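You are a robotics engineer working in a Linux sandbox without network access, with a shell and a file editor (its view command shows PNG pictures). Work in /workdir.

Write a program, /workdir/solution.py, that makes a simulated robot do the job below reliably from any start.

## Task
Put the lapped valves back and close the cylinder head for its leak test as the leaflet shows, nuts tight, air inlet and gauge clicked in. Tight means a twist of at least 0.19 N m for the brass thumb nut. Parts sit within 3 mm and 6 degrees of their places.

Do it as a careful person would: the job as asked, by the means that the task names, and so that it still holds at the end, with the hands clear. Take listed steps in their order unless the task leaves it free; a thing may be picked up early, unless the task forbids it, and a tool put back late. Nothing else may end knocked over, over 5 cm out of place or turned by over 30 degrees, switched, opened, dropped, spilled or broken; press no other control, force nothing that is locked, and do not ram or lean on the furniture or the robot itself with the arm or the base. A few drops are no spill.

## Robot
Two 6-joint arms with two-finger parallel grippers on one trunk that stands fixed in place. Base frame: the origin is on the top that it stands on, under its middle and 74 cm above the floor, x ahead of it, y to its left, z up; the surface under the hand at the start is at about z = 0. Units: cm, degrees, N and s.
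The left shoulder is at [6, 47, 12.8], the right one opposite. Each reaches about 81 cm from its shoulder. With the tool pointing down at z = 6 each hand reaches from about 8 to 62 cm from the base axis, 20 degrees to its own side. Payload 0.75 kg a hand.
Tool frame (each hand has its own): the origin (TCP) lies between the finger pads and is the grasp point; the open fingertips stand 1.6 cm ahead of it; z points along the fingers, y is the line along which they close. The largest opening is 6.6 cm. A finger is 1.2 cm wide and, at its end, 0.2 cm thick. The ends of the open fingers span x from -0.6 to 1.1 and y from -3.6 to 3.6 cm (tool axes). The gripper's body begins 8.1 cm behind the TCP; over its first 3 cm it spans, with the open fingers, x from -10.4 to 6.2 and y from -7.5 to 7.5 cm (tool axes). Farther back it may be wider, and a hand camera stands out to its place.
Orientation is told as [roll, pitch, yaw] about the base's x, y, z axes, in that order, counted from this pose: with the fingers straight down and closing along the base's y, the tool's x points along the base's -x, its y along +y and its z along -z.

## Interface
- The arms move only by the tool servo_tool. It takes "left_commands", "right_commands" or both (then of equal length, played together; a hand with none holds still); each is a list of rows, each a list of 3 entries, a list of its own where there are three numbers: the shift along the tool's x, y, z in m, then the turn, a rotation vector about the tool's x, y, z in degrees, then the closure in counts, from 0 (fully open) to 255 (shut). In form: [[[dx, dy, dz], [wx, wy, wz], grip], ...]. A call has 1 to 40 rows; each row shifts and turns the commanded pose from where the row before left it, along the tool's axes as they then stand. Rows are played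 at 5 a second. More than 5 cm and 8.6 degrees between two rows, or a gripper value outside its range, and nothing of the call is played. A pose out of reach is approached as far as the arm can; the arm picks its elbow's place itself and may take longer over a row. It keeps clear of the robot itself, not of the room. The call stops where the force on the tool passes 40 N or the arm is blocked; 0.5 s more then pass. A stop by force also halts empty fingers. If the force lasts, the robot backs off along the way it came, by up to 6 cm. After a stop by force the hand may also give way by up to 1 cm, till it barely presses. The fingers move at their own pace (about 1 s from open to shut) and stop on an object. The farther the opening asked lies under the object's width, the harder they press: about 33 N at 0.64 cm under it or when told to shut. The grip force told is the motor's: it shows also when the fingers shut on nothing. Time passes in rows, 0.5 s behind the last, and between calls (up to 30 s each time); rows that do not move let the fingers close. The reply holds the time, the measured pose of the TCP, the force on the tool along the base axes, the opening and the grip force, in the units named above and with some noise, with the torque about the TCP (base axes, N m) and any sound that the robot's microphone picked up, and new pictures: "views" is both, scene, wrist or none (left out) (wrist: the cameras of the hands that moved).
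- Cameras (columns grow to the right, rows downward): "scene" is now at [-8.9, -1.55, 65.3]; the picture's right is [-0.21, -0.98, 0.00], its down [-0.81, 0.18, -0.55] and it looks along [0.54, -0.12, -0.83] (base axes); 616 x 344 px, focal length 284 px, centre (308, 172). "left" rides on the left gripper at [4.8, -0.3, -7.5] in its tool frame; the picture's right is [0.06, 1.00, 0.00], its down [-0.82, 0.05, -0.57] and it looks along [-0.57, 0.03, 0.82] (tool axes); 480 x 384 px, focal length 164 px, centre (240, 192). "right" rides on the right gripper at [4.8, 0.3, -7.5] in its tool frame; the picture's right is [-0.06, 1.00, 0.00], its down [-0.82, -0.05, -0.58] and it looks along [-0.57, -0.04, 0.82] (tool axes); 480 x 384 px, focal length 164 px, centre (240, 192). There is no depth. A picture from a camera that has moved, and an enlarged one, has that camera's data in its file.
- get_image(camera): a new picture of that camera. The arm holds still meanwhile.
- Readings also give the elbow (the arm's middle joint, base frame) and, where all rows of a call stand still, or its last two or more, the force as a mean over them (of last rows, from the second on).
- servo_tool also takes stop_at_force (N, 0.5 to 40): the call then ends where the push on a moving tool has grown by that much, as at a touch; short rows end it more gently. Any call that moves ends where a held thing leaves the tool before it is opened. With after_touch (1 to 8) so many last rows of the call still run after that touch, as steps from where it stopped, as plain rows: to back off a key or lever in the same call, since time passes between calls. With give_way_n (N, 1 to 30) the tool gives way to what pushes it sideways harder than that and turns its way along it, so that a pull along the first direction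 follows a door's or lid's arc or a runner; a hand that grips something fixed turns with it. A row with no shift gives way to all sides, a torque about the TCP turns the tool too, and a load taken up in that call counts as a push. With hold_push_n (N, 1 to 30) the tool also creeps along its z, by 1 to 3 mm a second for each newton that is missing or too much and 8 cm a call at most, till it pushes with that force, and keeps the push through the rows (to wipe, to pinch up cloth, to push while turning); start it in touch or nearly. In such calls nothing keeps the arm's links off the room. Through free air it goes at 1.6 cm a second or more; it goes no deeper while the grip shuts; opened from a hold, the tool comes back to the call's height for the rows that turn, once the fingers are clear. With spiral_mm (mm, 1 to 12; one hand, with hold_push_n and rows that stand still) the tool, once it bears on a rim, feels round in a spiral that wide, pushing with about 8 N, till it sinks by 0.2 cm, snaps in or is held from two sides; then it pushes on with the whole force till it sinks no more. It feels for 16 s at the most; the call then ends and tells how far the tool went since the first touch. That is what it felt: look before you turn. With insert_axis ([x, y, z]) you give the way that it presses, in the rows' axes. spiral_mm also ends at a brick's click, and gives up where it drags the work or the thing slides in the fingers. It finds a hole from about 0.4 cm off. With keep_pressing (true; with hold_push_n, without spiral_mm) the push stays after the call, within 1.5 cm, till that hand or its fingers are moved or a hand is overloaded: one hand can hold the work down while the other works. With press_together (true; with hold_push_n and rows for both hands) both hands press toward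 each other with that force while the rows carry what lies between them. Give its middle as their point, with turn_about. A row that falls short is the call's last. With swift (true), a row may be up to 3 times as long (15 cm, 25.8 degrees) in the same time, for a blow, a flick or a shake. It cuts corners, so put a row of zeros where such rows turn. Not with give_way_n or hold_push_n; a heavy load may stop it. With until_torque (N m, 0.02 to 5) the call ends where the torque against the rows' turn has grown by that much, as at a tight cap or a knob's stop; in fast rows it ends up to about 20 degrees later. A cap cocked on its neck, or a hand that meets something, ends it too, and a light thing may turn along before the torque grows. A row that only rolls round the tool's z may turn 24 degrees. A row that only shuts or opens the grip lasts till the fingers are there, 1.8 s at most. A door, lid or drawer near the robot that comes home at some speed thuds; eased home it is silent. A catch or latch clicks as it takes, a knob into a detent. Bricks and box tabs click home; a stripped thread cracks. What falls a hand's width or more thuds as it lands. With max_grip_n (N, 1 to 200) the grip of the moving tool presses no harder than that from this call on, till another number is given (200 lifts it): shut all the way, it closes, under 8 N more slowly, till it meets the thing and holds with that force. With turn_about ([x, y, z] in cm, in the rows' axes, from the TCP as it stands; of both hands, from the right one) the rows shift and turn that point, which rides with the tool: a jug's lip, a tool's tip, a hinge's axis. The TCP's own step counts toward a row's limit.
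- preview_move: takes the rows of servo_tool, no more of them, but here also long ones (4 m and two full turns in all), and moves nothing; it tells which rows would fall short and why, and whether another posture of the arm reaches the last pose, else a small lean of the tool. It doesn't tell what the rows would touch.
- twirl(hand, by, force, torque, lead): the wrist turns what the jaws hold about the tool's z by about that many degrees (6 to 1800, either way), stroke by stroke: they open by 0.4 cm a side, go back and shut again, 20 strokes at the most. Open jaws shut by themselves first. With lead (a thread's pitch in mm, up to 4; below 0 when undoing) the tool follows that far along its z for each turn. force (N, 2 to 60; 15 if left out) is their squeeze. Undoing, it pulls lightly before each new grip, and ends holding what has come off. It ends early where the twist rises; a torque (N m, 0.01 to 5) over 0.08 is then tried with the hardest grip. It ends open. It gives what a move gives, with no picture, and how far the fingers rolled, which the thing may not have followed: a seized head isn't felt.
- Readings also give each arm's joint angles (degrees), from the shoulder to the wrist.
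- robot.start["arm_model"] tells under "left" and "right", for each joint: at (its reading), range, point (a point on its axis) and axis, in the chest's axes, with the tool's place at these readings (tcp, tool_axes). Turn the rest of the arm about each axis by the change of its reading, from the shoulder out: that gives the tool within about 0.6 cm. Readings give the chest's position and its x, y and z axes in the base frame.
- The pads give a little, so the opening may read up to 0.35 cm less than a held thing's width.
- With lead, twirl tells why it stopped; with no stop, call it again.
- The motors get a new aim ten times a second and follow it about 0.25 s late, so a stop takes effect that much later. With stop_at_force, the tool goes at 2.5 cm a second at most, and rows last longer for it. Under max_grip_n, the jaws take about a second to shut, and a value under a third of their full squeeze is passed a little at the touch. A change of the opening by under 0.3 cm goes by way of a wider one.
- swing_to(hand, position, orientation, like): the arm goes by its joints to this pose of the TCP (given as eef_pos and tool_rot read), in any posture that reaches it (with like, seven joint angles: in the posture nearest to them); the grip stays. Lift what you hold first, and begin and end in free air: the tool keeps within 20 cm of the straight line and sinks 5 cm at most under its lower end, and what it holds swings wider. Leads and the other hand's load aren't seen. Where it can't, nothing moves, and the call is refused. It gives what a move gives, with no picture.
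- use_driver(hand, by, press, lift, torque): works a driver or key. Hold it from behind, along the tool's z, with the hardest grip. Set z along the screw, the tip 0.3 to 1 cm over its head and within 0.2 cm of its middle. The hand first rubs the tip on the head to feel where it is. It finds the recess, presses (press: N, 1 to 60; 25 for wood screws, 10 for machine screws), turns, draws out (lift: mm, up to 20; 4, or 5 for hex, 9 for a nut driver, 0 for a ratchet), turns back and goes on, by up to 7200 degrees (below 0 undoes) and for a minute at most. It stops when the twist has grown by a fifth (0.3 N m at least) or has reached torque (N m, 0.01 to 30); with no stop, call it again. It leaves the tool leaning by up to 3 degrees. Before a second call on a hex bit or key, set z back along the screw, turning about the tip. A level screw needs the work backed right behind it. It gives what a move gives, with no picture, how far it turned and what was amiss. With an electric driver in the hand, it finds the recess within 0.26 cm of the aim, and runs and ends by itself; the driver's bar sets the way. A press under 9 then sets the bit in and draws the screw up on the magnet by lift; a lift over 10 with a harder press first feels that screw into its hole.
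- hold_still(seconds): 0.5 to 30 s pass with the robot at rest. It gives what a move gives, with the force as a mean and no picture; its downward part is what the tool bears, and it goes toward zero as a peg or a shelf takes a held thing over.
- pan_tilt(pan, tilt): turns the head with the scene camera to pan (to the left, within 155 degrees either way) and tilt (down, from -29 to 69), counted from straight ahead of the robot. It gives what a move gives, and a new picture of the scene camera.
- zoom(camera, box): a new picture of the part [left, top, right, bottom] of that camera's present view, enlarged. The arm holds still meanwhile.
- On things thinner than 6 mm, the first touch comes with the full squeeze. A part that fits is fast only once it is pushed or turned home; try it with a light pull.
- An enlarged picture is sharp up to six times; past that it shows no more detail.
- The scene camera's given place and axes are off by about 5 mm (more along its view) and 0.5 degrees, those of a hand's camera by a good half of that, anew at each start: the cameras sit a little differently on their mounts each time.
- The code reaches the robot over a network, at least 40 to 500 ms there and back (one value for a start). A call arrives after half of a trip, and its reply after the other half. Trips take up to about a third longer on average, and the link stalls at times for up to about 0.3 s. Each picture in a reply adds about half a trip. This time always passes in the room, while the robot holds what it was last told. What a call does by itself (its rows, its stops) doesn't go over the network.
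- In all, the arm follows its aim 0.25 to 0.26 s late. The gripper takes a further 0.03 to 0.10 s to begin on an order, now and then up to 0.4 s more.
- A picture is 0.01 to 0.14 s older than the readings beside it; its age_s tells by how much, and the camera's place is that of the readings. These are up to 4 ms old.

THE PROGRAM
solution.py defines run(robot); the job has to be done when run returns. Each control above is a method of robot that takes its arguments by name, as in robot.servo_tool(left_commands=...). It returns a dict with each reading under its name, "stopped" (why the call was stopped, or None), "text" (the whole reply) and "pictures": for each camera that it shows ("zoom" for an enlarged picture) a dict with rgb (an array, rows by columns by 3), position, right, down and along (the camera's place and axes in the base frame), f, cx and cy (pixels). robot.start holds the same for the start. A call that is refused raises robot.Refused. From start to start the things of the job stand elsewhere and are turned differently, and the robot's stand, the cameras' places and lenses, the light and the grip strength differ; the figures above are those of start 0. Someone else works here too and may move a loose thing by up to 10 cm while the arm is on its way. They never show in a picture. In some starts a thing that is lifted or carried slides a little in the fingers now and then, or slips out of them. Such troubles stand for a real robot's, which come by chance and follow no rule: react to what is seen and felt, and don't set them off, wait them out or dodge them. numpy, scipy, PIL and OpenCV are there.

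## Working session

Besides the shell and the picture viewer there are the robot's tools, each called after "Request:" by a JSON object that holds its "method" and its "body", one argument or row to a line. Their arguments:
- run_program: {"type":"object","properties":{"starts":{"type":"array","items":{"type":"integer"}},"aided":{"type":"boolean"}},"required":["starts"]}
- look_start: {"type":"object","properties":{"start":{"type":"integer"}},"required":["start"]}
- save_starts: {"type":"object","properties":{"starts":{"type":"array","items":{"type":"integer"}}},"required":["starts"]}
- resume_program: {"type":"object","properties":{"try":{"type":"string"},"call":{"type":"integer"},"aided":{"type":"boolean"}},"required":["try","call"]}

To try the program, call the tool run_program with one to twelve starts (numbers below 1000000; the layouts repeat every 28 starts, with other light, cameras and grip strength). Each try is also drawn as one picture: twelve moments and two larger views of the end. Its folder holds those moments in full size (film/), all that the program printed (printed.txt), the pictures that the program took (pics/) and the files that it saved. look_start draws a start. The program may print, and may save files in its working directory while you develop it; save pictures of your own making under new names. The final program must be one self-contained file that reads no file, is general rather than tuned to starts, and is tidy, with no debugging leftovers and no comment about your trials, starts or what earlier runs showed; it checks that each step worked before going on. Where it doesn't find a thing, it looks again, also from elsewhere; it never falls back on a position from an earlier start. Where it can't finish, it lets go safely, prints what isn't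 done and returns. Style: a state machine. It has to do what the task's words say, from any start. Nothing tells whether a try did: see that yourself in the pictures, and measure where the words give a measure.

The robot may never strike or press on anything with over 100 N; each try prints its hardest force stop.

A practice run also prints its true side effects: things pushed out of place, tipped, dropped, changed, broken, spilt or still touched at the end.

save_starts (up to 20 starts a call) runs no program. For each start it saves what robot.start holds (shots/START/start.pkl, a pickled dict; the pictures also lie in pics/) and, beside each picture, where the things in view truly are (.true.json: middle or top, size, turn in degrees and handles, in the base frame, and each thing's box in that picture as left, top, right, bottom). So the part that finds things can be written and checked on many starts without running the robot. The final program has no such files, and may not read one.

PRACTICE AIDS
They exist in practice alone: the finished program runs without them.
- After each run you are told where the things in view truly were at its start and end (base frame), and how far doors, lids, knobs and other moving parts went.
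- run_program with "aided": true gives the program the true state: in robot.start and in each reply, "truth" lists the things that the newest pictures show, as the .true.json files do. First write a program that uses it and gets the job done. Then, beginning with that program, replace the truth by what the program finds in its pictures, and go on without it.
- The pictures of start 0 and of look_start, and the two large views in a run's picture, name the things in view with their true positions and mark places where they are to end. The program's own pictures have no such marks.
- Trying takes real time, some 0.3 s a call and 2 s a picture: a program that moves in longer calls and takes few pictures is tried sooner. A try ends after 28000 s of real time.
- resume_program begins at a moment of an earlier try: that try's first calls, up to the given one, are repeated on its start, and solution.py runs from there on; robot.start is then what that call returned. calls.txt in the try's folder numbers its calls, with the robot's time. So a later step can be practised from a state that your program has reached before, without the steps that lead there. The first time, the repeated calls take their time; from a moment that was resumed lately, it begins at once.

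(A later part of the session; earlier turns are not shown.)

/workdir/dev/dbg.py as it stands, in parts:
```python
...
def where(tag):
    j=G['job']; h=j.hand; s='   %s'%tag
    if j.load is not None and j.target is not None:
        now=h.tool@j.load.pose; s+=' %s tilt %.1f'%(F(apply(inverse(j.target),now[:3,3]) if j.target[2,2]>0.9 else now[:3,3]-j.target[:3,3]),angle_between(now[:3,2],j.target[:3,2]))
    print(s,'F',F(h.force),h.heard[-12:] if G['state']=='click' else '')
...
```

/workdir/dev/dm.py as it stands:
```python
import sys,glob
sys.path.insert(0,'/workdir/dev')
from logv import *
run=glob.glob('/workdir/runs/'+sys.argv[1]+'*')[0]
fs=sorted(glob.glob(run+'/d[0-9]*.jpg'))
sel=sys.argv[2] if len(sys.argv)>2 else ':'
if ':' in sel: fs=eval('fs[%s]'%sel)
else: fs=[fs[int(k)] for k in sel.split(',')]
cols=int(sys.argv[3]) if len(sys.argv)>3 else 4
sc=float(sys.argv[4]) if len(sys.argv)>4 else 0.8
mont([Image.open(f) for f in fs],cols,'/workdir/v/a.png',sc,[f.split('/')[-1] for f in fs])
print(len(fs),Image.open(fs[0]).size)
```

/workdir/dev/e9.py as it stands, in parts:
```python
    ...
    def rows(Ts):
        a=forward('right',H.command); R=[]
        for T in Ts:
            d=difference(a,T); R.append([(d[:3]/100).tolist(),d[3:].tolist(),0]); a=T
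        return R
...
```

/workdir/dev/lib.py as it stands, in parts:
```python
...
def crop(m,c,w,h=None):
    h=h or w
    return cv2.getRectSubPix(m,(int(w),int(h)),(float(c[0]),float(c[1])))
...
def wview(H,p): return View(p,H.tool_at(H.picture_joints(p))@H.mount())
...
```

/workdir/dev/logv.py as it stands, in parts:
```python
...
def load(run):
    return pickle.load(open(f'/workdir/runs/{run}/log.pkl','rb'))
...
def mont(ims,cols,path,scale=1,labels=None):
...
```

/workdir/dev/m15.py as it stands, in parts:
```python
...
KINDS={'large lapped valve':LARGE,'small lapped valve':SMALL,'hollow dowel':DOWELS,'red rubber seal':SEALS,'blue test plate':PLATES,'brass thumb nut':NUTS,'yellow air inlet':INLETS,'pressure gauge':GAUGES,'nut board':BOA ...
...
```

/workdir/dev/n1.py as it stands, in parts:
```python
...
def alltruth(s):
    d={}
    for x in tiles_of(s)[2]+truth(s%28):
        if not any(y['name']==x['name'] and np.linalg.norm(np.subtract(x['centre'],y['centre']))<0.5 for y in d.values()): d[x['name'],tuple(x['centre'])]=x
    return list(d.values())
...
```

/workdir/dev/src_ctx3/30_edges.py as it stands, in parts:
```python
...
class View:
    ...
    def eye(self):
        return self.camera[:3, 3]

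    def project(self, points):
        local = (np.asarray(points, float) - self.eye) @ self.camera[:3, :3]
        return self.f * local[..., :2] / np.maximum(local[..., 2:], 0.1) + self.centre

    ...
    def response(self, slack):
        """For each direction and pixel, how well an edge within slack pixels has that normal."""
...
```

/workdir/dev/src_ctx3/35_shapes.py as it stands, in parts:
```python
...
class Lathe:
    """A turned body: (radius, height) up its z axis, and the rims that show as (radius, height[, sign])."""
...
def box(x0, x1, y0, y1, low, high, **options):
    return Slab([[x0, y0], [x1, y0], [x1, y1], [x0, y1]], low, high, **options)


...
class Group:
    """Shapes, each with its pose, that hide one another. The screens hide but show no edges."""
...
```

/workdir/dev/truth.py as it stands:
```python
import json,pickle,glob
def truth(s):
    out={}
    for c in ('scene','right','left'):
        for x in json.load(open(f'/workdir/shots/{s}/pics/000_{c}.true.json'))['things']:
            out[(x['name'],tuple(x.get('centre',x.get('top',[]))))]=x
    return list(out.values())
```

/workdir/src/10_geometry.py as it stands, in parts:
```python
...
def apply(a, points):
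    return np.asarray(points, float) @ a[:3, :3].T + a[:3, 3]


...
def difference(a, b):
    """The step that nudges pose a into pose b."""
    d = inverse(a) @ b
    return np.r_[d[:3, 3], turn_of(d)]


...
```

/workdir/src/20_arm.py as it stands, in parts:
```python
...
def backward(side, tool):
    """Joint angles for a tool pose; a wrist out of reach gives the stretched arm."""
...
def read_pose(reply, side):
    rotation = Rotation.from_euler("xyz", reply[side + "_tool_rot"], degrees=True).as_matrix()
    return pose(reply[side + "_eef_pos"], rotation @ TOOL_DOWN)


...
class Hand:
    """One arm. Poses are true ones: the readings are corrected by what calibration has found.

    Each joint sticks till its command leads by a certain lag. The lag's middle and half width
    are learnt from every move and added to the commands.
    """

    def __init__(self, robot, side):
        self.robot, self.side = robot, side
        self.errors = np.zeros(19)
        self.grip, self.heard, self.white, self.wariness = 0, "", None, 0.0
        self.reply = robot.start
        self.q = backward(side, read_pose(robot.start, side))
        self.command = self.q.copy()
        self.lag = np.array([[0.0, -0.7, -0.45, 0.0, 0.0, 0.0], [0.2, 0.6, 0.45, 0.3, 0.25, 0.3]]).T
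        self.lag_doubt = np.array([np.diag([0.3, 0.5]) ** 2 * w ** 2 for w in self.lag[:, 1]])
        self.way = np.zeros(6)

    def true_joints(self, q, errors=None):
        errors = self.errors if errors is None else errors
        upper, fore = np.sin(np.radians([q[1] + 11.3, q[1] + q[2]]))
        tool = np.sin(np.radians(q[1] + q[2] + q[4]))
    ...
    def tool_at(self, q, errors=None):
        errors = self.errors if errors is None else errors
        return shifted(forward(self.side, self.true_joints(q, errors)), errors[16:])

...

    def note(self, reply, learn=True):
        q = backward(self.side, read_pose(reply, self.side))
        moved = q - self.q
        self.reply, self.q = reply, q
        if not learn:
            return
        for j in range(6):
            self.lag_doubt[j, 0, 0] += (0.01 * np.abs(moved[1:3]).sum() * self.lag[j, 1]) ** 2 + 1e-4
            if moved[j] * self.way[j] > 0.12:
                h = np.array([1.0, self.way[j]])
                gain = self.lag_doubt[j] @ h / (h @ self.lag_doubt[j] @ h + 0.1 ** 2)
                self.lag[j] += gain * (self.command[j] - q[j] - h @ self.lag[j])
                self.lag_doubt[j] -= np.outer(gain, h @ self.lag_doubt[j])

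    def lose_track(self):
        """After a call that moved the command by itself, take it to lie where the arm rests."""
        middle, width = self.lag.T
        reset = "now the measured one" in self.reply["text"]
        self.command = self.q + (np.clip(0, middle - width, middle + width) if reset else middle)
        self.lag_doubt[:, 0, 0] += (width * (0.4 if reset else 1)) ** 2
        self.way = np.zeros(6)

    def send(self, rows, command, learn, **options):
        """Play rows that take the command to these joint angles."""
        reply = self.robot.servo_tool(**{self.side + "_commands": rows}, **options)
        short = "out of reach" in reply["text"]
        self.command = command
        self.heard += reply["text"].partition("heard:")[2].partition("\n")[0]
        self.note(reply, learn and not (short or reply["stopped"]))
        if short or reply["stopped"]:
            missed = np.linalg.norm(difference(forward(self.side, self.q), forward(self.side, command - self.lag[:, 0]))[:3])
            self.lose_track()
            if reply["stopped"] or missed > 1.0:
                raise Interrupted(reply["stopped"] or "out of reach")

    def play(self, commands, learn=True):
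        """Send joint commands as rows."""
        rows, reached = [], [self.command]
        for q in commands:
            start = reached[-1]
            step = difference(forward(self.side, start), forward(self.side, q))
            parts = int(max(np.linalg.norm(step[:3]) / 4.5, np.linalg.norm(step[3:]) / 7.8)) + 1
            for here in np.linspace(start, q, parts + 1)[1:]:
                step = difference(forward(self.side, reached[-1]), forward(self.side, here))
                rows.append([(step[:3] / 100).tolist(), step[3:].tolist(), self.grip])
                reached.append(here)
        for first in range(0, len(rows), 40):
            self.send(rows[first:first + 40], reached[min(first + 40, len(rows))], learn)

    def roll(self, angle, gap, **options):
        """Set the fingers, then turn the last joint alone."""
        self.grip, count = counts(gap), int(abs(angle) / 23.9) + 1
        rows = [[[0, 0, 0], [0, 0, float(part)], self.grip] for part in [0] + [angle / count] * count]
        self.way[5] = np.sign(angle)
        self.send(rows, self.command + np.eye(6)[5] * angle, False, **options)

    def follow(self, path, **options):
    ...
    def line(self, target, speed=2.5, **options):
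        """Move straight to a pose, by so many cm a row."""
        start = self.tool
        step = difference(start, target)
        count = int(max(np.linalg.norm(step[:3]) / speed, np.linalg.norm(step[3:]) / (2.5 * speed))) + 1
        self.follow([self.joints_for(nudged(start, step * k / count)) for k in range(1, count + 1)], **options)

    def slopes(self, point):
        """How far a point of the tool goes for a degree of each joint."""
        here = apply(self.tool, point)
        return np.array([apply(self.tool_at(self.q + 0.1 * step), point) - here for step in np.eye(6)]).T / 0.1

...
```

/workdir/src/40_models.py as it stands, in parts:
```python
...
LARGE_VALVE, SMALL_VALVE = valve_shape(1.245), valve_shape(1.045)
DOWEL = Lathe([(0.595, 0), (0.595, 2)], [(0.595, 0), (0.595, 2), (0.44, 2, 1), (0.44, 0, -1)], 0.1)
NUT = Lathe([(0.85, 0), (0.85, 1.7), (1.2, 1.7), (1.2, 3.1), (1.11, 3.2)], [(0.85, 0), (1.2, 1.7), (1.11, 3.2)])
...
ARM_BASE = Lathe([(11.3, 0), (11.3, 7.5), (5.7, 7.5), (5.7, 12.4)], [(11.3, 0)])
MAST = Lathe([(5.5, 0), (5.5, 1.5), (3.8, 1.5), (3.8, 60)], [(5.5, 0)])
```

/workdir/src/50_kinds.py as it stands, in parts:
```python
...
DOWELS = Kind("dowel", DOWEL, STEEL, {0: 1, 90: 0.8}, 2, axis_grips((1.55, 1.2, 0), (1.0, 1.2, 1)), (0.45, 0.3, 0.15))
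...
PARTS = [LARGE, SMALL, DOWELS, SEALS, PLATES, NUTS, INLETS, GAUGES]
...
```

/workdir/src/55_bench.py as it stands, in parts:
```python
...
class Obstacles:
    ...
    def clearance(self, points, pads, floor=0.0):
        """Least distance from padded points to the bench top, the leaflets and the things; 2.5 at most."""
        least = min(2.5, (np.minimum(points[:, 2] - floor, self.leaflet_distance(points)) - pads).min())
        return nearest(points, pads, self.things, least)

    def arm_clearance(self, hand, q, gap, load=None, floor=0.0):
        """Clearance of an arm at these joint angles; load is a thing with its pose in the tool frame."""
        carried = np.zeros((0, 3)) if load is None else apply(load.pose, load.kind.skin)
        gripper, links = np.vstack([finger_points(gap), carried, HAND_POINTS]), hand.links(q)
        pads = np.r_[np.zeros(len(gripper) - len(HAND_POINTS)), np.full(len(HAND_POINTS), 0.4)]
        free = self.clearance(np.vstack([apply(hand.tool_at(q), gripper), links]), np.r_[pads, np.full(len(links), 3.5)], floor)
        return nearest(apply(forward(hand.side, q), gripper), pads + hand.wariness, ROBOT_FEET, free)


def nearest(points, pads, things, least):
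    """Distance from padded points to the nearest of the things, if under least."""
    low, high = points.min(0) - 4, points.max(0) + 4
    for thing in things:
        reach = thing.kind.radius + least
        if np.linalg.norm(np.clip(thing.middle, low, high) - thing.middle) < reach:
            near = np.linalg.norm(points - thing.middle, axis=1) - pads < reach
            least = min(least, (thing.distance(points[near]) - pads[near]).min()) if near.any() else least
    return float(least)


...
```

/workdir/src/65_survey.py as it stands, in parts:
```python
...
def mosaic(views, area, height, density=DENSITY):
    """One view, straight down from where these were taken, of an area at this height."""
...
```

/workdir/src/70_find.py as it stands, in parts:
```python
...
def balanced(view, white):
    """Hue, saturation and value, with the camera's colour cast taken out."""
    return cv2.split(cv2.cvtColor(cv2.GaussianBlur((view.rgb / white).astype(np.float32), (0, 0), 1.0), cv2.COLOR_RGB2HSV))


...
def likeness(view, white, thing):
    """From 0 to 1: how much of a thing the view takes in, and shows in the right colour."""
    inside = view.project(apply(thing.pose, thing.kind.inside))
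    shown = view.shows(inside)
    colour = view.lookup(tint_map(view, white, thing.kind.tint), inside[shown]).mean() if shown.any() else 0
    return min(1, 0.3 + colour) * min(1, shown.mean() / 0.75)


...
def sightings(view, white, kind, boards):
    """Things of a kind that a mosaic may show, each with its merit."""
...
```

View /workdir/v/a.png

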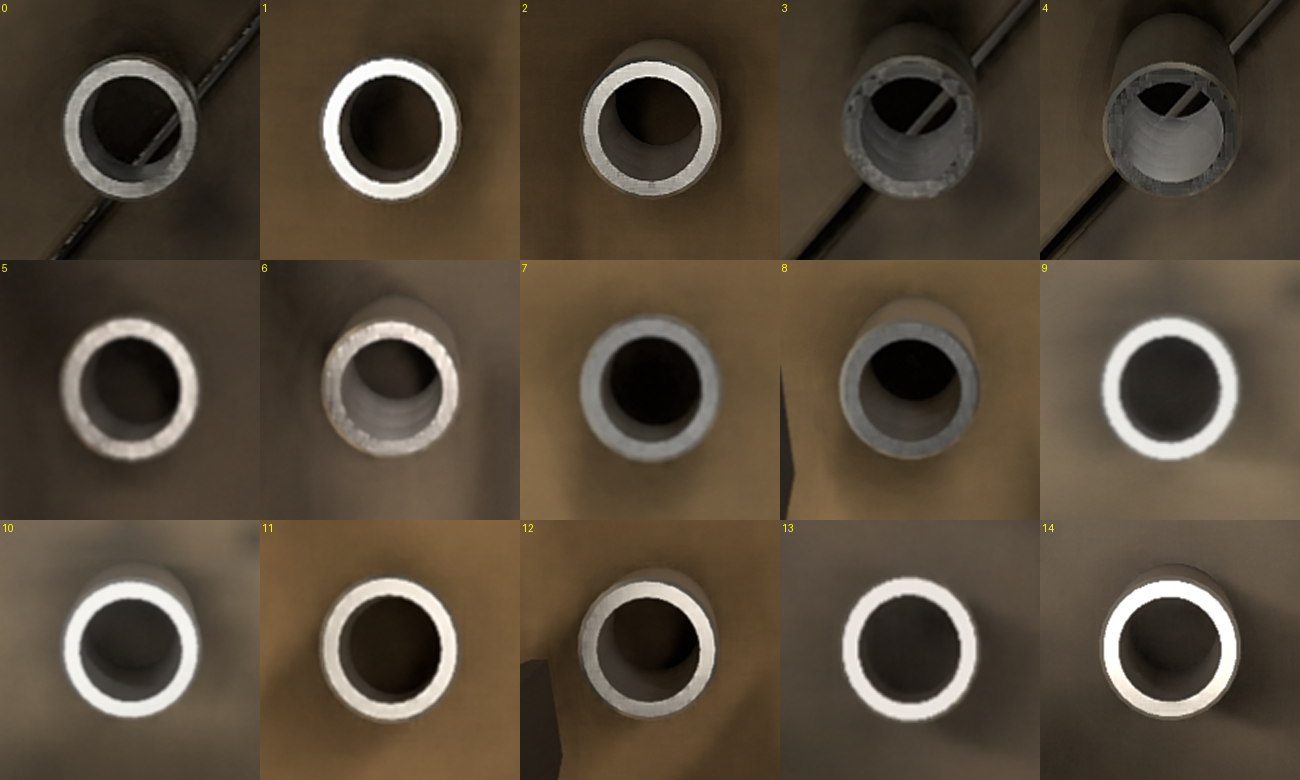

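```bash
cd /workdir && cut -c1-200 runs/029_start58/printed.txt | sed -n '/d14/,$p' | grep -v "^CHOOSE\|^SEARCH" | head -30; python3 dev/dm.py 029_start58 16,17,19,20,21,22 3 0.8
```

```text
   look dowel d [0.32 0.06 -0.63] z 0.37 tilt 0 merit 0.79 d14
   look2 True [-0.03 0.07 0.24] 0.59 d15
GRASP t=160 c=82 real=177
   at [-0.23 0.15 -0.12] [0.30 1.90 4.10]
   held [-0.20 -0.02 0.14] [0.05 -14.35 0.02] 0.46 gap 1.09 d16
CARRY t=162 c=85 real=181
   held [-0.02 -0.02 0.02] [-0.15 0.16 -0.08] 0.36 gap 1.09 d17
   site [0.02 -0.00 0.02 -0.06 -0.07 0.10] 0.73 n61 d18
INSERT t=168 c=88 real=190
   trim [-0.01 0.00 3.60] tilt 0.3 F [3.30 4.20 3.90] 
   sunk [-0.00 0.02 2.80] tilt 1.7 F [-0.90 -0.70 2.20] 
RELEASE t=173 c=92 real=194
   down 1.2 [0.00 0.07 2.62] tilt 1.4 F [3.00 0.10 22.70] 
   HEARD : thud
VERIFY t=177 c=95 real=197
   fitted [0.02 0.02 0.02 -0.35 0.25 0.00] 0.55 d19
Fitted: dowel 1
   plan dowel [15.18 -23.74 1.00] -> dowel 2 right lean 15 z1.6 depth 0.45 cost 1.0
APPROACH t=177 c=96 real=200
   look: NOT FOUND dowel [15.18 -23.74 1.00] d20
   seen gauge [21.32 -31.16 2.50] t0 0.66 leaf 54.1 d21
   seen  leaf 54.1 d22
   seen plate [41.33 -12.25 1.40] t0 0.86 | seal [36.54 3.70 1.32] t0 0.65 | gauge [53.34 -1.11 1.57] t61 0.30 leaf 54.1 d23
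   seen thumb nut [43.15 -43.07 1.60] t0 0.57 | thumb nut [38.33 -37.89 1.60] t0 0.51 | air inlet [22.07 -40.02 2.95] t0 0.41 | dowel [36.08 -47.71 0.60] t91 0.31 leaf 54.1 d24
   seen seal [36.48 3.71 1.30] t0 0.84 leaf 54.1 d25
   seen  leaf 54.1 d26
   seen gauge [22.13 -31.10 2.50] t180 0.59 leaf 54.1 d27
   seen thumb nut [38.30 -37.83 1.60] t0 0.50 | dowel [55.58 -38.85 0.58] t97 0.35 | dowel [52.62 -49.27 0.60] t84 0.35 leaf 54.1 d28
   seen  leaf 54.1 d29
   seen thumb nut [43.20 -42.93 1.60] t0 0.45 leaf 54.1 d30
6 (480, 384)
```

View /workdir/v/a.png

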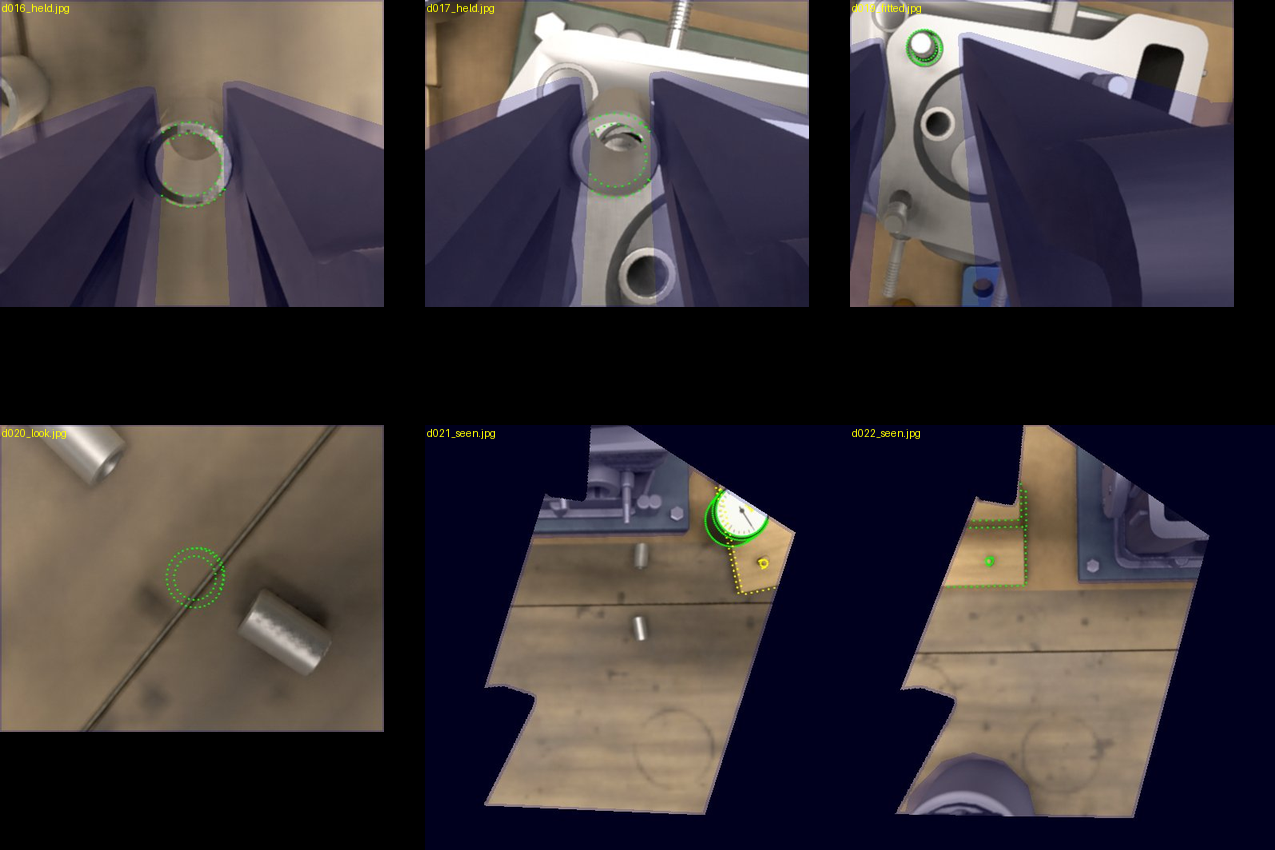

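```bash
cd /workdir && grep -n "seen" runs/029_start56/printed.txt | head -1 | cut -c1-900; cut -c1-220 runs/029_start56/printed.txt | sed -n '/Fitted: air inlet/,$p' | grep -v "^CHOOSE\|^SEARCH\|^APPROACH" | head -24; python3 dev/dm.py 029_start56 0,1 2 0.6
```

```text
2:   seen seal [37.80 8.82 1.19] t0 0.83 | plate [44.66 -36.15 1.40] t0 0.74 | thumb nut [49.22 -14.86 1.60] t0 0.61 | dowel [14.92 -15.43 1.00] t0 0.60 | air inlet [36.87 -26.46 2.15] t0 0.60 | thumb nut [13.30 -35.93 1.60] t0 0.59 | thumb nut [7.17 -30.39 1.60] t0 0.58 | small valve [13.76 -3.75 0.66] t81 0.54 | large valve [8.96 -12.92 0.66] t84 0.52 | dowel [31.57 -24.41 1.00] t0 0.36 | large valve [18.73 -43.07 0.75] t81 0.30 leaf 54.2 d0
Fitted: air inlet
   seen  leaf 54.2 d78
   seen  leaf 54.2 d79
   seen  leaf 54.2 d80
   seen  leaf 54.2 d81
   seen  leaf 54.2 d82
   seen  leaf 54.2 d83
   seen  leaf 54.2 d84
   seen gauge [43.42 -49.78 2.69] t82 0.42 leaf 54.2 d85
   plan gauge [43.42 -49.78 2.69] -> gauge right lean 68 z4.0 depth 0.40 cost 5.6
   look: NOT FOUND gauge [43.42 -49.78 2.69] d86
   seen  leaf 54.2 d87
   seen gauge [14.39 -67.02 2.08] t94 0.37 | gauge [15.80 -68.00 2.50] t0 0.34 leaf 54.2 d88
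   plan gauge [14.39 -67.02 2.08] -> gauge right lean 75 z4.0 depth 0.80 cost 4.5
   look: NOT FOUND gauge [14.39 -67.02 2.08] d89
   seen  leaf 54.2 d90
   seen  leaf 54.2 d91
   seen  leaf 54.2 d92
   seen  leaf 54.2 d93
   seen  leaf 54.2 d94
   seen  leaf 54.2 d95
   seen gauge [13.98 -72.82 2.50] t180 0.38 | gauge [12.69 -67.07 2.09] t98 0.35 leaf 54.2 d96
   plan gauge [13.98 -72.82 2.50] -> bench right lean -135 z2.2 depth 0.80 cost 11.8
   look: NOT FOUND gauge [13.98 -72.82 2.50] d97
2 (1484, 910)
```

View /workdir/v/a.png

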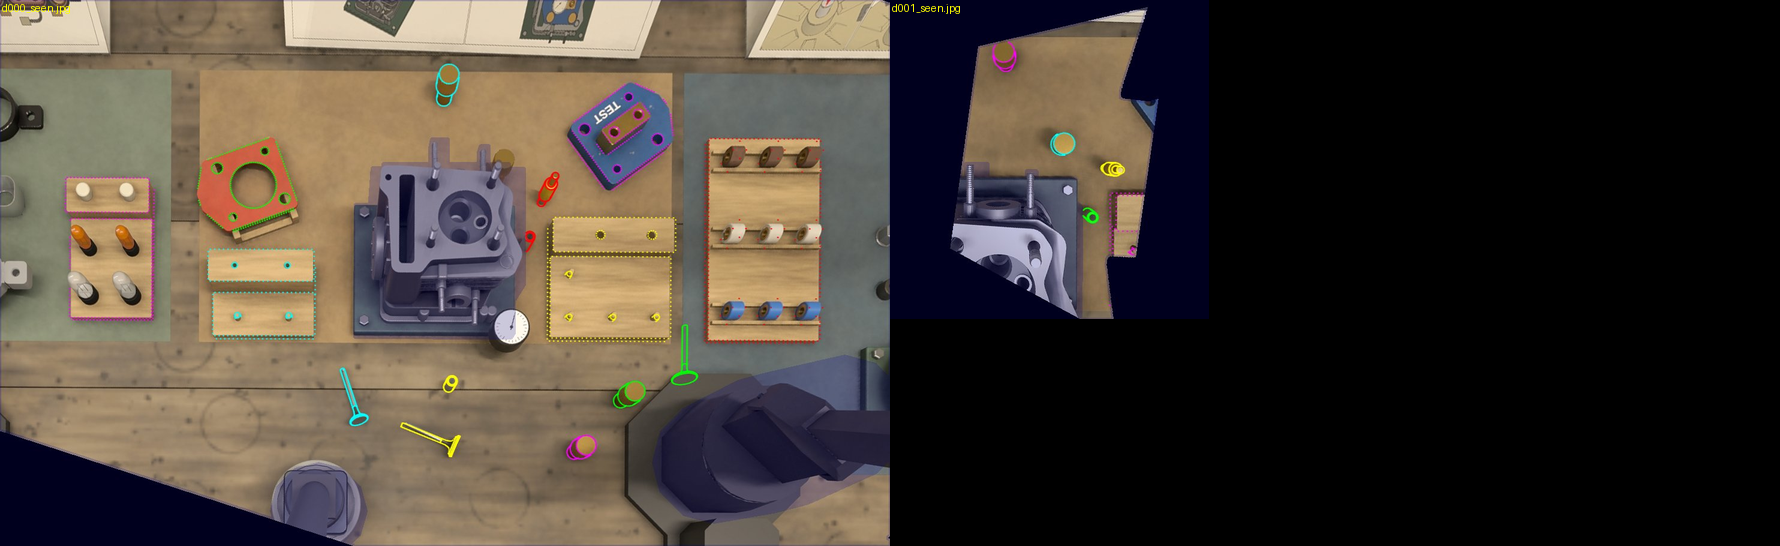

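```bash
cd /workdir/dev && cat > p2.py <<'E'
from n1 import *
P=[]
for s in range(28,56):
    T=alltruth(s); hy=[x for x in T if 'head' in x['name']][0]['centre'][1]
    for x in T:
        if KINDS.get(x['name']) in PARTS: P.append((*x['centre'],x['centre'][1]-hy,hy))
    if s in(28,29): print([(x['name'],x['centre']) for x in T if KINDS.get(x['name']) not in PARTS])
P=np.array(P); print(len(P)); print(np.percentile(P,[0,1,5,50,95,99,100],axis=0))
import matplotlib
E
python3 p2.py 2>&1 | cut -c1-1500 | grep -v Error; grep -n "cal " ../runs/029_start58/printed.txt; sed -n 95,102p ../runs/029_start58/calls.txt | cut -c1-150; ls ../runs/029_start58/pics | grep png | tr '\n' ' '; cat logv.py
```

```text
Traceback (most recent call last):
  File "/workdir/dev/p2.py", line 4, in <module>
    T=alltruth(s); hy=[x for x in T if 'head' in x['name']][0]['centre'][1]
                      ~~~~~~~~~~~~~~~~~~~~~~~~~~~~~~~~~~~~~^^^
4:   cal right 3 8 rms 0.62 [0.91 -0.17 -0.31 -0.35 -2.28 1.88 0.07 -0.06 0.36 -0.15 0.31 -0.10 0.15 -0.12 0.16 0.23 -0.01 -0.34 -0.10] [176.5 169.5 162. ]
95 176.6 s servo_tool
96 176.8 s zoom
97 183.7 s servo_tool
98 183.9 s zoom
99 187.5 s servo_tool
100 187.7 s zoom
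101 192.4 s servo_tool
102 192.7 s zoom
000_left.png 000_right.png 000_scene.png 003_scene.png 004_zoom.png 005_zoom.png 006_zoom.png 007_zoom.png 008_zoom.png 009_zoom.png 010_zoom.png 011_zoom.png 012_zoom.png 013_zoom.png 014_zoom.png 015_zoom.png 016_zoom.png 019_zoom.png 020_zoom.png 023_zoom.png 025_zoom.png 026_zoom.png 029_zoom.png 033_zoom.png 034_zoom.png 037_zoom.png 039_zoom.png 042_zoom.png 045_zoom.png 048_zoom.png 050_zoom.png 055_zoom.png 058_zoom.png 059_zoom.png 069_zoom.png 072_zoom.png 074_zoom.png 078_zoom.png 081_zoom.png 082_zoom.png 091_zoom.png 094_zoom.png 096_zoom.png 100_zoom.png 103_zoom.png 104_zoom.png 113_zoom.png 115_zoom.png 118_zoom.png 120_zoom.png 123_zoom.png 125_zoom.png 128_zoom.png 132_zoom.png 134_zoom.png 137_zoom.png 139_zoom.png 142_zoom.png 144_zoom.png 147_zoom.png 149_zoom.png 151_zoom.png 154_zoom.png 157_zoom.png import pickle,sys,numpy as np
from PIL import Image,ImageDraw
def load(run):
    return pickle.load(open(f'/workdir/runs/{run}/log.pkl','rb'))
def pics(run,tag=None):
    st,log=load(run); out=[]
    for i,(n,t,k,r,l) in enumerate(log):
        for c,p in r.get('pictures',{}).items():
            if tag is None or t==tag: out.append(dict(p,i=i,tag=t,cam=k.get('camera',c),state=l,truth=r.get('truth')))
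    return out
def mont(ims,cols,path,scale=1,labels=None):
    ims=[Image.fromarray(m) if isinstance(m,np.ndarray) else m for m in ims]
    ims=[m.resize((int(m.width*scale),int(m.height*scale)),Image.LANCZOS) for m in ims]
    w=max(m.width for m in ims);h=max(m.height for m in ims)
    W=Image.new('RGB',(w*cols,h*((len(ims)+cols-1)//cols)))
    for i,m in enumerate(ims):
        ImageDraw.Draw(m).text((2,2),str(labels[i] if labels else i),fill=(255,255,0))
        W.paste(m,((i%cols)*w,(i//cols)*h))
    W.save(path)
import cv2
def grid(rgb,scale=2,step=40,gamma=0.7):
    m=(255*(rgb/255.)**gamma).astype(np.uint8)
    m=cv2.resize(m,None,fx=scale,fy=scale,interpolation=cv2.INTER_CUBIC)
    for x in range(0,rgb.shape[1],step):
        for y in range(0,rgb.shape[0],step):
            cv2.drawMarker(m,(int(x*scale),int(y*scale)),(0,255,255),cv2.MARKER_CROSS,5,1)
        cv2.putText(m,str(x),(int(x*scale)+2,20),0,0.4,(0,255,0),1)
    for y in range(0,rgb.shape[0],step): cv2.putText(m,str(y),(2,int(y*scale)-2),0,0.4,(0,255,0),1)
    return m
def ortho(p,z,x0,x1,y0,y1,res,M=None):
    """top view, x up, y left; M maps model->world (R,t)"""
    xs=np.arange(x1,x0,-1/res); ys=np.arange(y1,y0,-1/res)
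    X=np.stack(np.broadcast_arrays(xs[:,None],ys[None,:],z),-1)
    if M is not None: X=X@M[0].T+M[1]
    d=X-p['position']; w=d@p['along']
    u=p['cx']+p['f']*(d@p['right'])/w-.5; v=p['cy']+p['f']*(d@p['down'])/w-.5
    return cv2.remap(p['rgb'],u.astype(np.float32),v.astype(np.float32),cv2.INTER_CUBIC)
def ogrid(m,x1,y1,res,gamma=0.7,step=1):
    m=(255*(m/255.)**gamma).astype(np.uint8)
    for i in np.arange(0,m.shape[0]/res,step):
        cv2.putText(m,'%g'%(x1-i),(0,int(i*res)),0,0.35,(0,255,0),1)
        for j in np.arange(0,m.shape[1]/res,step): cv2.drawMarker(m,(int(j*res),int(i*res)),(0,255,255),cv2.MARKER_CROSS,4,1)
    for j in np.arange(0,m.shape[1]/res,step): cv2.putText(m,'%g'%(y1-j),(int(j*res),10),0,0.35,(0,255,0),1)
    return m
```

```bash
cd /workdir/dev && cat > p2.py <<'E'
from n1 import *
P=[]
for s in range(28,56):
    T=alltruth(s); hy=pickle.load(open('/tmp/bench%d.pkl'%s,'rb'))[0][1,3]
    for x in T:
        if KINDS.get(x['name']) in PARTS: P.append((*x['centre'],x['centre'][1]-hy,hy))
    if s in(28,29): print([(x['name'],x['centre']) for x in T if KINDS.get(x['name']) not in PARTS])
P=np.array(P); print(len(P)); print(np.percentile(P,[0,1,5,50,95,99,100],axis=0))
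E
python3 p2.py 2>&1 | cut -c1-1500
cat > p3.py <<'E'
from lib import *
def pic(run,n):
    j=json.load(open(f'/workdir/runs/{run}/pics/{n}.json')); j['rgb']=np.array(Image.open(f'/workdir/runs/{run}/pics/{n}.png').convert('RGB')); return j
print(open('/workdir/runs/029_start58/pics/100_zoom.json').read())
E
python3 p3.py
```

```text
[('new blue roller', [23.3, -57.4, 1.6]), ('new blue roller', [23.3, -53.0, 1.6]), ('white roller', [32.3, -57.4, 1.6]), ('spacer ring', [26.5, -68.0, 0.6]), ('white roller', [32.3, -48.6, 1.6]), ('black lamp surround', [46.5, 46.0, 0.7]), ('worn brown roller', [41.3, -48.6, 1.6]), ('long reflector', [36.5, 39.4, 1.0]), ('white roller', [32.3, -53.0, 1.6]), ('nut board', [27.3, -34.6, 0.9]), ('orange indicator bulb', [30.5, 27.0, 2.9])]
[('new blue roller', [23.3, -57.4, 1.6]), ('new blue roller', [23.3, -53.0, 1.6]), ('white roller', [32.3, -57.4, 1.6]), ('spacer ring', [26.5, -68.0, 0.6]), ('long reflector', [36.5, 39.4, 1.0]), ('nut board', [27.5, -36.8, 0.9]), ('white roller', [32.3, -48.6, 1.6]), ('orange indicator bulb', [30.5, 27.0, 2.9]), ('clear stop bulb', [25.0, 27.0, 3.1])]
335
[[  4.2  -58.9    0.6  -35.36 -34.98]
 [  5.6  -48.66   0.6  -28.42 -34.98]
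 [  8.71 -42.17   0.6  -23.98 -25.79]
 [ 37.2  -14.3    1.6    1.73 -15.41]
 [ 49.33  11.26   2.5   26.55 -10.3 ]
 [ 51.17  15.96   2.5   31.85  -9.83]
 [ 52.7   21.5    3.    33.25  -9.83]]
{"position": [11.75, -25.39, 13.0], "right": [-0.999, 0.045, -0.003], "down": [0.0421, 0.9545, 0.2956], "along": [0.0162, 0.2951, -0.9553], "f": 822.7, "cx": 271.5, "cy": 282.0, "age_s": 0.052}
```

```bash
cd /workdir/dev && cat > p3.py <<'E'
from lib import *
def pic(run,n):
    j=json.load(open(f'/workdir/runs/{run}/pics/{n}.json')); j={k:np.array(v) if isinstance(v,list) else v for k,v in j.items()}; j['rgb']=np.array(Image.open(f'/workdir/runs/{run}/pics/{n}.png').convert('RGB')); return j
class R_: start=pickle.load(open('/workdir/shots/2/start.pkl','rb'))
if __name__=='__main__':
    H=Hand(R_,'right'); H.errors[:]=[0.91,-0.17,-0.31,-0.35,-2.28,1.88,0.07,-0.06,0.36,-0.15,0.31,-0.10,0.15,-0.12,0.16,0.23,-0.01,-0.34,-0.10]
    white=np.array([176.5,169.5,162.])
    for n in ('103_zoom','104_zoom'):
        p=pic('029_start58',n); v=wview(H,p); print(n,p['position'],p['f'])
    view=mosaic([v],(15-19,15+19,-24-19,-24+19),0)
    h,s,val=balanced(view,white); 
    for t in sorted(sightings(view,white,DOWELS,[]),key=lambda t:-t.merit)[:6]: print(t.middle,t.tilt,t.merit,likeness(view,white,t))
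    c=view.project([15.5,-24,0])
    mont([crop(m,c,180) for m in (view.rgb,(255*np.stack([s]*3,-1)).astype(np.uint8),(255*np.stack([view.response(2).max(-1).clip(0,1)]*3,-1)).astype(np.uint8))],3,'/workdir/v/a.png',2.5)
    print(view.grain)
E
python3 p3.py
```

```text
103_zoom [ 26.07 -23.03  25.69] 822.7
104_zoom [ 26.07 -23.03  25.67] 493.2
[ 32.56 -19.89   1.  ] 0.011888250207440332 0.4434898378579671 1
[ 23.12 -17.16   0.61] 94.78175148103838 0.3912814060860105 1
[ 30.31 -21.98   1.  ] 0.010460693707384368 0.3450684114311203 1
[ 24.34 -24.04   0.6 ] 89.54740081287842 0.3358500511777261 1
[ 22.8  -14.14   1.  ] 0.00438390645266345 0.2942907094097096 1
[ 22.62 -14.09   0.6 ] 91.03125509703139 0.2670273004879086 1
0.2732928395271301
```

View /workdir/v/a.png

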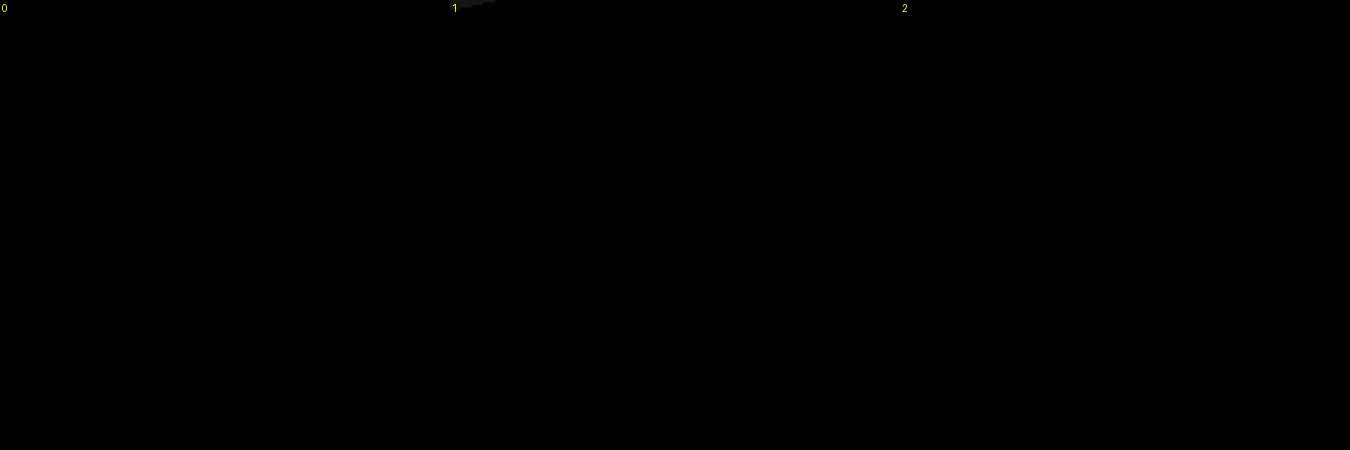

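```bash
cd /workdir/dev && sed -i "s/('103_zoom','104_zoom')/('113_zoom','115_zoom')/" p3.py && python3 p3.py
```

```text
113_zoom [ 27.11 -22.78  26.92] 527.9
115_zoom [ 15.6  -24.63  16.91] 822.7
[ 14.42 -20.91   1.  ] 0.008453788494995116 0.28048724 0.9462654
[ 12.81 -24.42   0.6 ] 88.25114569515125 0.28002348236392904 1
[ 13.24 -24.04   1.  ] 0.021807737303576123 0.2572230279484631 1
[ 12.76 -24.09   0.59] 88.18815374423714 0.25302249284780126 1
[ 12.6  -24.14   1.  ] 0.021022987167610217 0.23055593072761135 1
[ 18.91 -23.06   0.6 ] 87.4695553741037 0.20795259 0.98129
0.395151823759079
```

View /workdir/v/a.png

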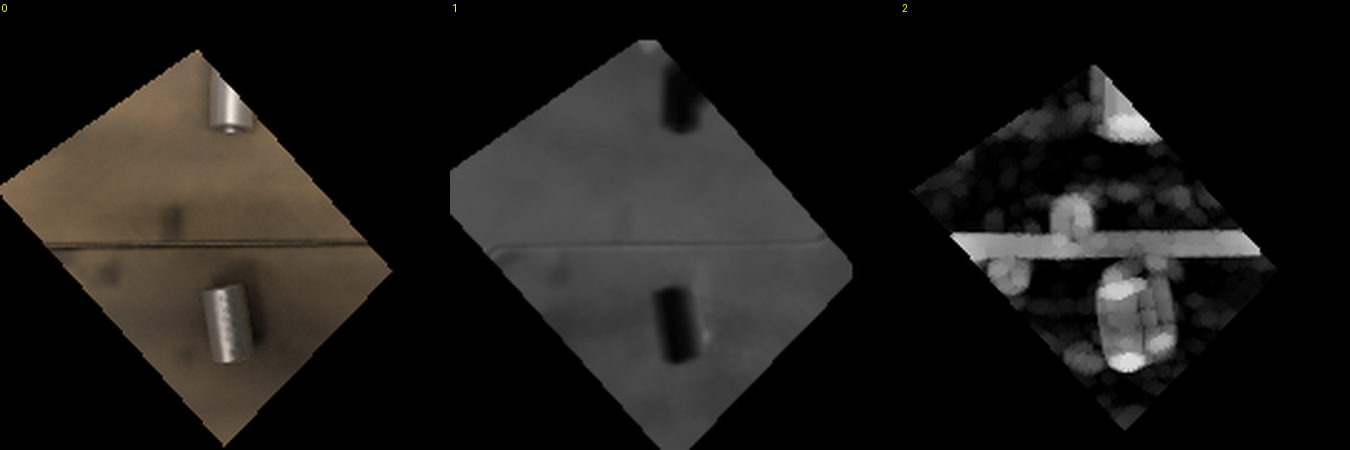

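```bash
cd /workdir && cp -r src dev/src_ctx4 && python3 - <<'E'
import re
def sub(f,a,b,n=1):
    s=open(f).read(); assert s.count(a)>=1,(f,a); open(f,'w').write(s.replace(a,b) if n==0 else s.replace(a,b,n))
f='src/20_arm.py'
sub(f,'''    Each joint sticks till its command leads by a certain lag. The lag's middle and half width
    are learnt from every move and added to the commands.
    """
''','''    Each joint sticks till its command leads by a certain lag, which is added to the commands.
    Every move tells a little about three things for each joint: the lag's middle, its half width,
    and where the command itself lies, which is not told and is lost when a move is stopped.
    """

    LAG = np.array([[0.0, -0.7, -0.45, 0.0, 0.0, 0.0], [0.2, 0.6, 0.45, 0.3, 0.25, 0.3]]).T
    LOADED = np.array([0.1, 1.0, 0.7, 0.2, 0.3, 0.05])
''')
sub(f,'''        self.grip, self.heard, self.white, self.wariness = 0, "", None, 0.0
''','''        self.grip, self.heard, self.white = 0, "", None
        self.wariness, self.vagueness = 0.0, 2.5
''')
sub(f,'''        self.command = self.q.copy()
        self.lag = np.array([[0.0, -0.7, -0.45, 0.0, 0.0, 0.0], [0.2, 0.6, 0.45, 0.3, 0.25, 0.3]]).T
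        self.lag_doubt = np.array([np.diag([0.3, 0.5]) ** 2 * w ** 2 for w in self.lag[:, 1]])
        self.way = np.zeros(6)
''','''        self.lag = self.LAG.copy()
        self.command = self.q + self.lag[:, 0]
        self.doubt = np.array([np.diag([0.2 * load, 0.5 * width, width]) ** 2 for load, width in zip(self.LOADED, self.LAG[:, 1])])
        self.way, self.run_up = np.zeros(6), np.zeros(6)
''')
s=open(f).read()
a=s.index('    def note(self'); b=s.index('    def send(self')
s=s[:a]+'''    def note(self, reply, learn=True):
        q = backward(self.side, read_pose(reply, self.side))
        moved = q - self.q
        self.reply, self.q = reply, q
        travel = np.abs(moved[1:3]).sum()
        self.doubt[:, 0, 0] += self.LOADED ** 2 * ((0.006 * travel) ** 2 + 4e-4)
        self.doubt[:, 2, 2] += min(self.doubt[:, 2, 2].max() * (np.abs(moved[:5]).max() / 120) ** 2, 1.0)
        for j in np.flatnonzero(learn & (self.way != 0) & ((moved * self.way > 0.12) | (self.run_up > 2.5))):
            h = np.array([1.0, self.way[j], -1.0])
            surprise = self.command[j] - q[j] - h[:2] @ self.lag[j]
            spread = h @ self.doubt[j] @ h + 0.1 ** 2
            gain = self.doubt[j] @ h / (spread * max(1.0, abs(surprise) / (3 * np.sqrt(spread))))
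            self.lag[j] += gain[:2] * surprise
            self.command[j] += gain[2] * surprise
            self.doubt[j] -= np.outer(gain, h @ self.doubt[j])
        self.run_up = np.zeros(6)

    def lose_track(self):
        """After a call that moved the command by itself, take it to lie where the arm rests."""
        middle, width = self.lag.T
        reset = "now the measured one" in self.reply["text"]
        self.command = self.q + (np.clip(0, middle - width, middle + width) if reset else middle)
        self.doubt[:, 2, 2] += np.array([0.7, 0.7, 0.7, 1.0, 1.0, 3.0]) ** 2
        self.way = np.zeros(6)

'''+s[b:]
s=s.replace('''        self.command = command
''','''        self.command = command.copy()
''')
s=s.replace('''        for first in range(0, len(rows), 40):
            self.send(rows[first:first + 40], reached[min(first + 40, len(rows))], learn)
''','''        for first in range(0, len(rows), 40):
            self.send(rows[first:first + 40], reached[min(first + 40, len(rows))], learn and first + 40 >= len(rows))
''')
s=s.replace('''        self.way[5] = np.sign(angle)
        self.send(rows, self.command + np.eye(6)[5] * angle, False, **options)
''','''        self.way = np.eye(6)[5] * np.sign(angle)
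        self.send(rows, self.command + np.eye(6)[5] * angle, learn, **options)
''').replace("def roll(self, angle, gap, **options):","def roll(self, angle, gap, learn=False, **options):")
s=s.replace('''        self.way = np.zeros(6)
        for q in path:
            going = np.abs(q - before) > 0.05
            self.way = np.where(going, np.sign(q - before), self.way)
''','''        self.way, self.run_up = np.zeros(6), np.zeros(6)
        for q in path:
            going = np.abs(q - before) > 0.05
            self.run_up = np.where(going, self.run_up * (self.way == np.sign(q - before)) + np.abs(q - before), self.run_up)
            self.way = np.where(going, np.sign(q - before), self.way)
''')
s=s.replace('''    def slopes(self, point):''','''    def reach(self, target, within, speed=2.5):
        """Move straight to a pose, and correct till the TCP is near enough to it."""
        for _ in range(3):
            self.line(target, speed)
            error = difference(self.tool, target)
            if np.linalg.norm(error[:3]) < within and np.linalg.norm(error[3:]) < 6 * within:
                break

    def slopes(self, point):''')
open(f,'w').write(s)

sub('src/40_models.py','''DOWEL = Lathe([(0.595, 0), (0.595, 2)], [(0.595, 0), (0.595, 2), (0.44, 2, 1), (0.44, 0, -1)], 0.1)''',
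'''DOWEL = Lathe([(0.567, 0), (0.567, 2)], [(0.567, 0), (0.567, 2), (0.427, 2, 1), (0.427, 0, -1)], 0.1)''')
sub('src/40_models.py','''MAST = Lathe([(5.5, 0), (5.5, 1.5), (3.8, 1.5), (3.8, 60)], [(5.5, 0)])''',
'''MAST_FOOT = Lathe([(5.5, 0), (5.5, 1.5), (3.8, 1.5), (3.8, 12)], [(5.5, 0)])
MAST = Group([MAST_FOOT, box(-20, 4.5, -6, 6, 12, 75)])''')
f='src/55_bench.py'
sub(f,'''        free = self.clearance(np.vstack([apply(hand.tool_at(q), gripper), links]), np.r_[pads, np.full(len(links), 3.5)], floor)
''','''        free = self.clearance(np.vstack([apply(hand.tool_at(q), gripper), links]),
                              np.r_[pads, np.full(len(links), 3.5)] + hand.vagueness, floor)
''')
sub(f,"low, high = points.min(0) - 4, points.max(0) + 4","low, high = points.min(0) - pads.max(), points.max(0) + pads.max()")
E
grep -n "vagueness\|white is" src/*.py | cut -c1-140; cat dev/n2.py
```

```text
src/20_arm.py:68:        self.wariness, self.vagueness = 0.0, 2.5
src/55_bench.py:108:                              np.r_[pads, np.full(len(links), 3.5)] + hand.vagueness, floor)
src/90_job.py:109:        if self.hands[0].white is None:
src/90_job.py:122:        return State.APPROACH if self.hand.white is not None else State.CALIBRATE
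# offline planner on all layouts
from n1 import *
NAMES={k.name:k for k in PARTS+BOARDS}
def from_truth(x,off):
    k=KINDS[x['name']]; c=np.array(x['centre'])+off; R=turn(EZ*(x['yaw']+90))
    if k.round:
        R=np.eye(3)
        if x['tilt']>5: R=turn(EZ*(x['yaw']-90))@turn(EY*x['tilt'])
    return Thing(k,pose(c-R@k.middle,R))
def true_bench(s):
    H,leaf,things,doubt=pickle.load(open('/tmp/bench%d.pkl'%s,'rb'))
    b=Bench(); b.head=H; b.leaflets=leaf; f=[Thing(NAMES[n],p,m) for n,p,m in things]
    b.boards=[t for t in f if t.kind in BOARDS]; f=[t for t in f if t.kind in PARTS]
    off=np.r_[H[:2,3]-[28.3,round((H[1,3]+15.2)/5)*5-15.2],0]
    for x in alltruth(s):
        if KINDS.get(x['name']) not in PARTS: continue
        t=from_truth(x,off)
        if x['tilt']>5 and x['tilt']<170:
            m=[u for u in f if np.linalg.norm(u.middle-t.middle)<1.5 and abs(u.tilt-t.tilt)<15]
            if m:
                R=turn(EZ*heading(m[0].pose[:3,2]))@turn(EY*x['tilt']); t=Thing(t.kind,pose(t.middle-R@t.kind.middle,R))
        b.loose.append(t)
    return b
class R0: start=pickle.load(open('/workdir/shots/0/start.pkl','rb'))
def work(s):
    cv2.setNumThreads(1)
    b=true_bench(s); hands=[Hand(R0,'right'),Hand(R0,'left')]; out='%d(y%.0f):'%(s,b.head[1,3]); T=time.time()
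    for h in hands: h.errors[16:18]=b.head[:2,3]-[28.3,round((b.head[1,3]+15.2)/5)*5-15.2]
    for seat in SEATS:
        if not b.candidates(seat.kind): out+=' none:'+seat.name; b.fitted.append(Thing(seat.kind,seat.pose)); continue
        for k in range(4):
            t0=time.time(); p=cheapest(plan_for(hands,t,seat,b) for t in b.candidates(seat.kind)); dt=time.time()-t0
            if p is None:
                t=b.candidates(seat.kind)[0]; out+='\n   FAIL %s %s tilt %.0f %.0fs\n'%(seat.name,t.middle,t.tilt,dt); b.loose.remove(t); break
            odd=p.seat is not seat or p.cost>6 or p.hand.side=='left' or dt>8
            if odd: out+='\n   %s %s tilt %.0f -> %s %s lean %.0f cost %.1f %.0fs'%(seat.name,p.thing.middle,p.thing.tilt,p.seat.name,p.hand.side,p.hold.lean,p.cost,dt)
            b.loose.remove(p.thing)
            if p.seat is seat: break
            b.loose.append(Thing(seat.kind,b.head@p.seat.pose))
        b.fitted.append(Thing(seat.kind,seat.pose))
    return out+' [%.0fs]'%(time.time()-T)
if __name__=='__main__':
    for o in Pool(2).imap(work,[int(a) for a in sys.argv[1:]] or range(28,56)): print(o,flush=True)
```

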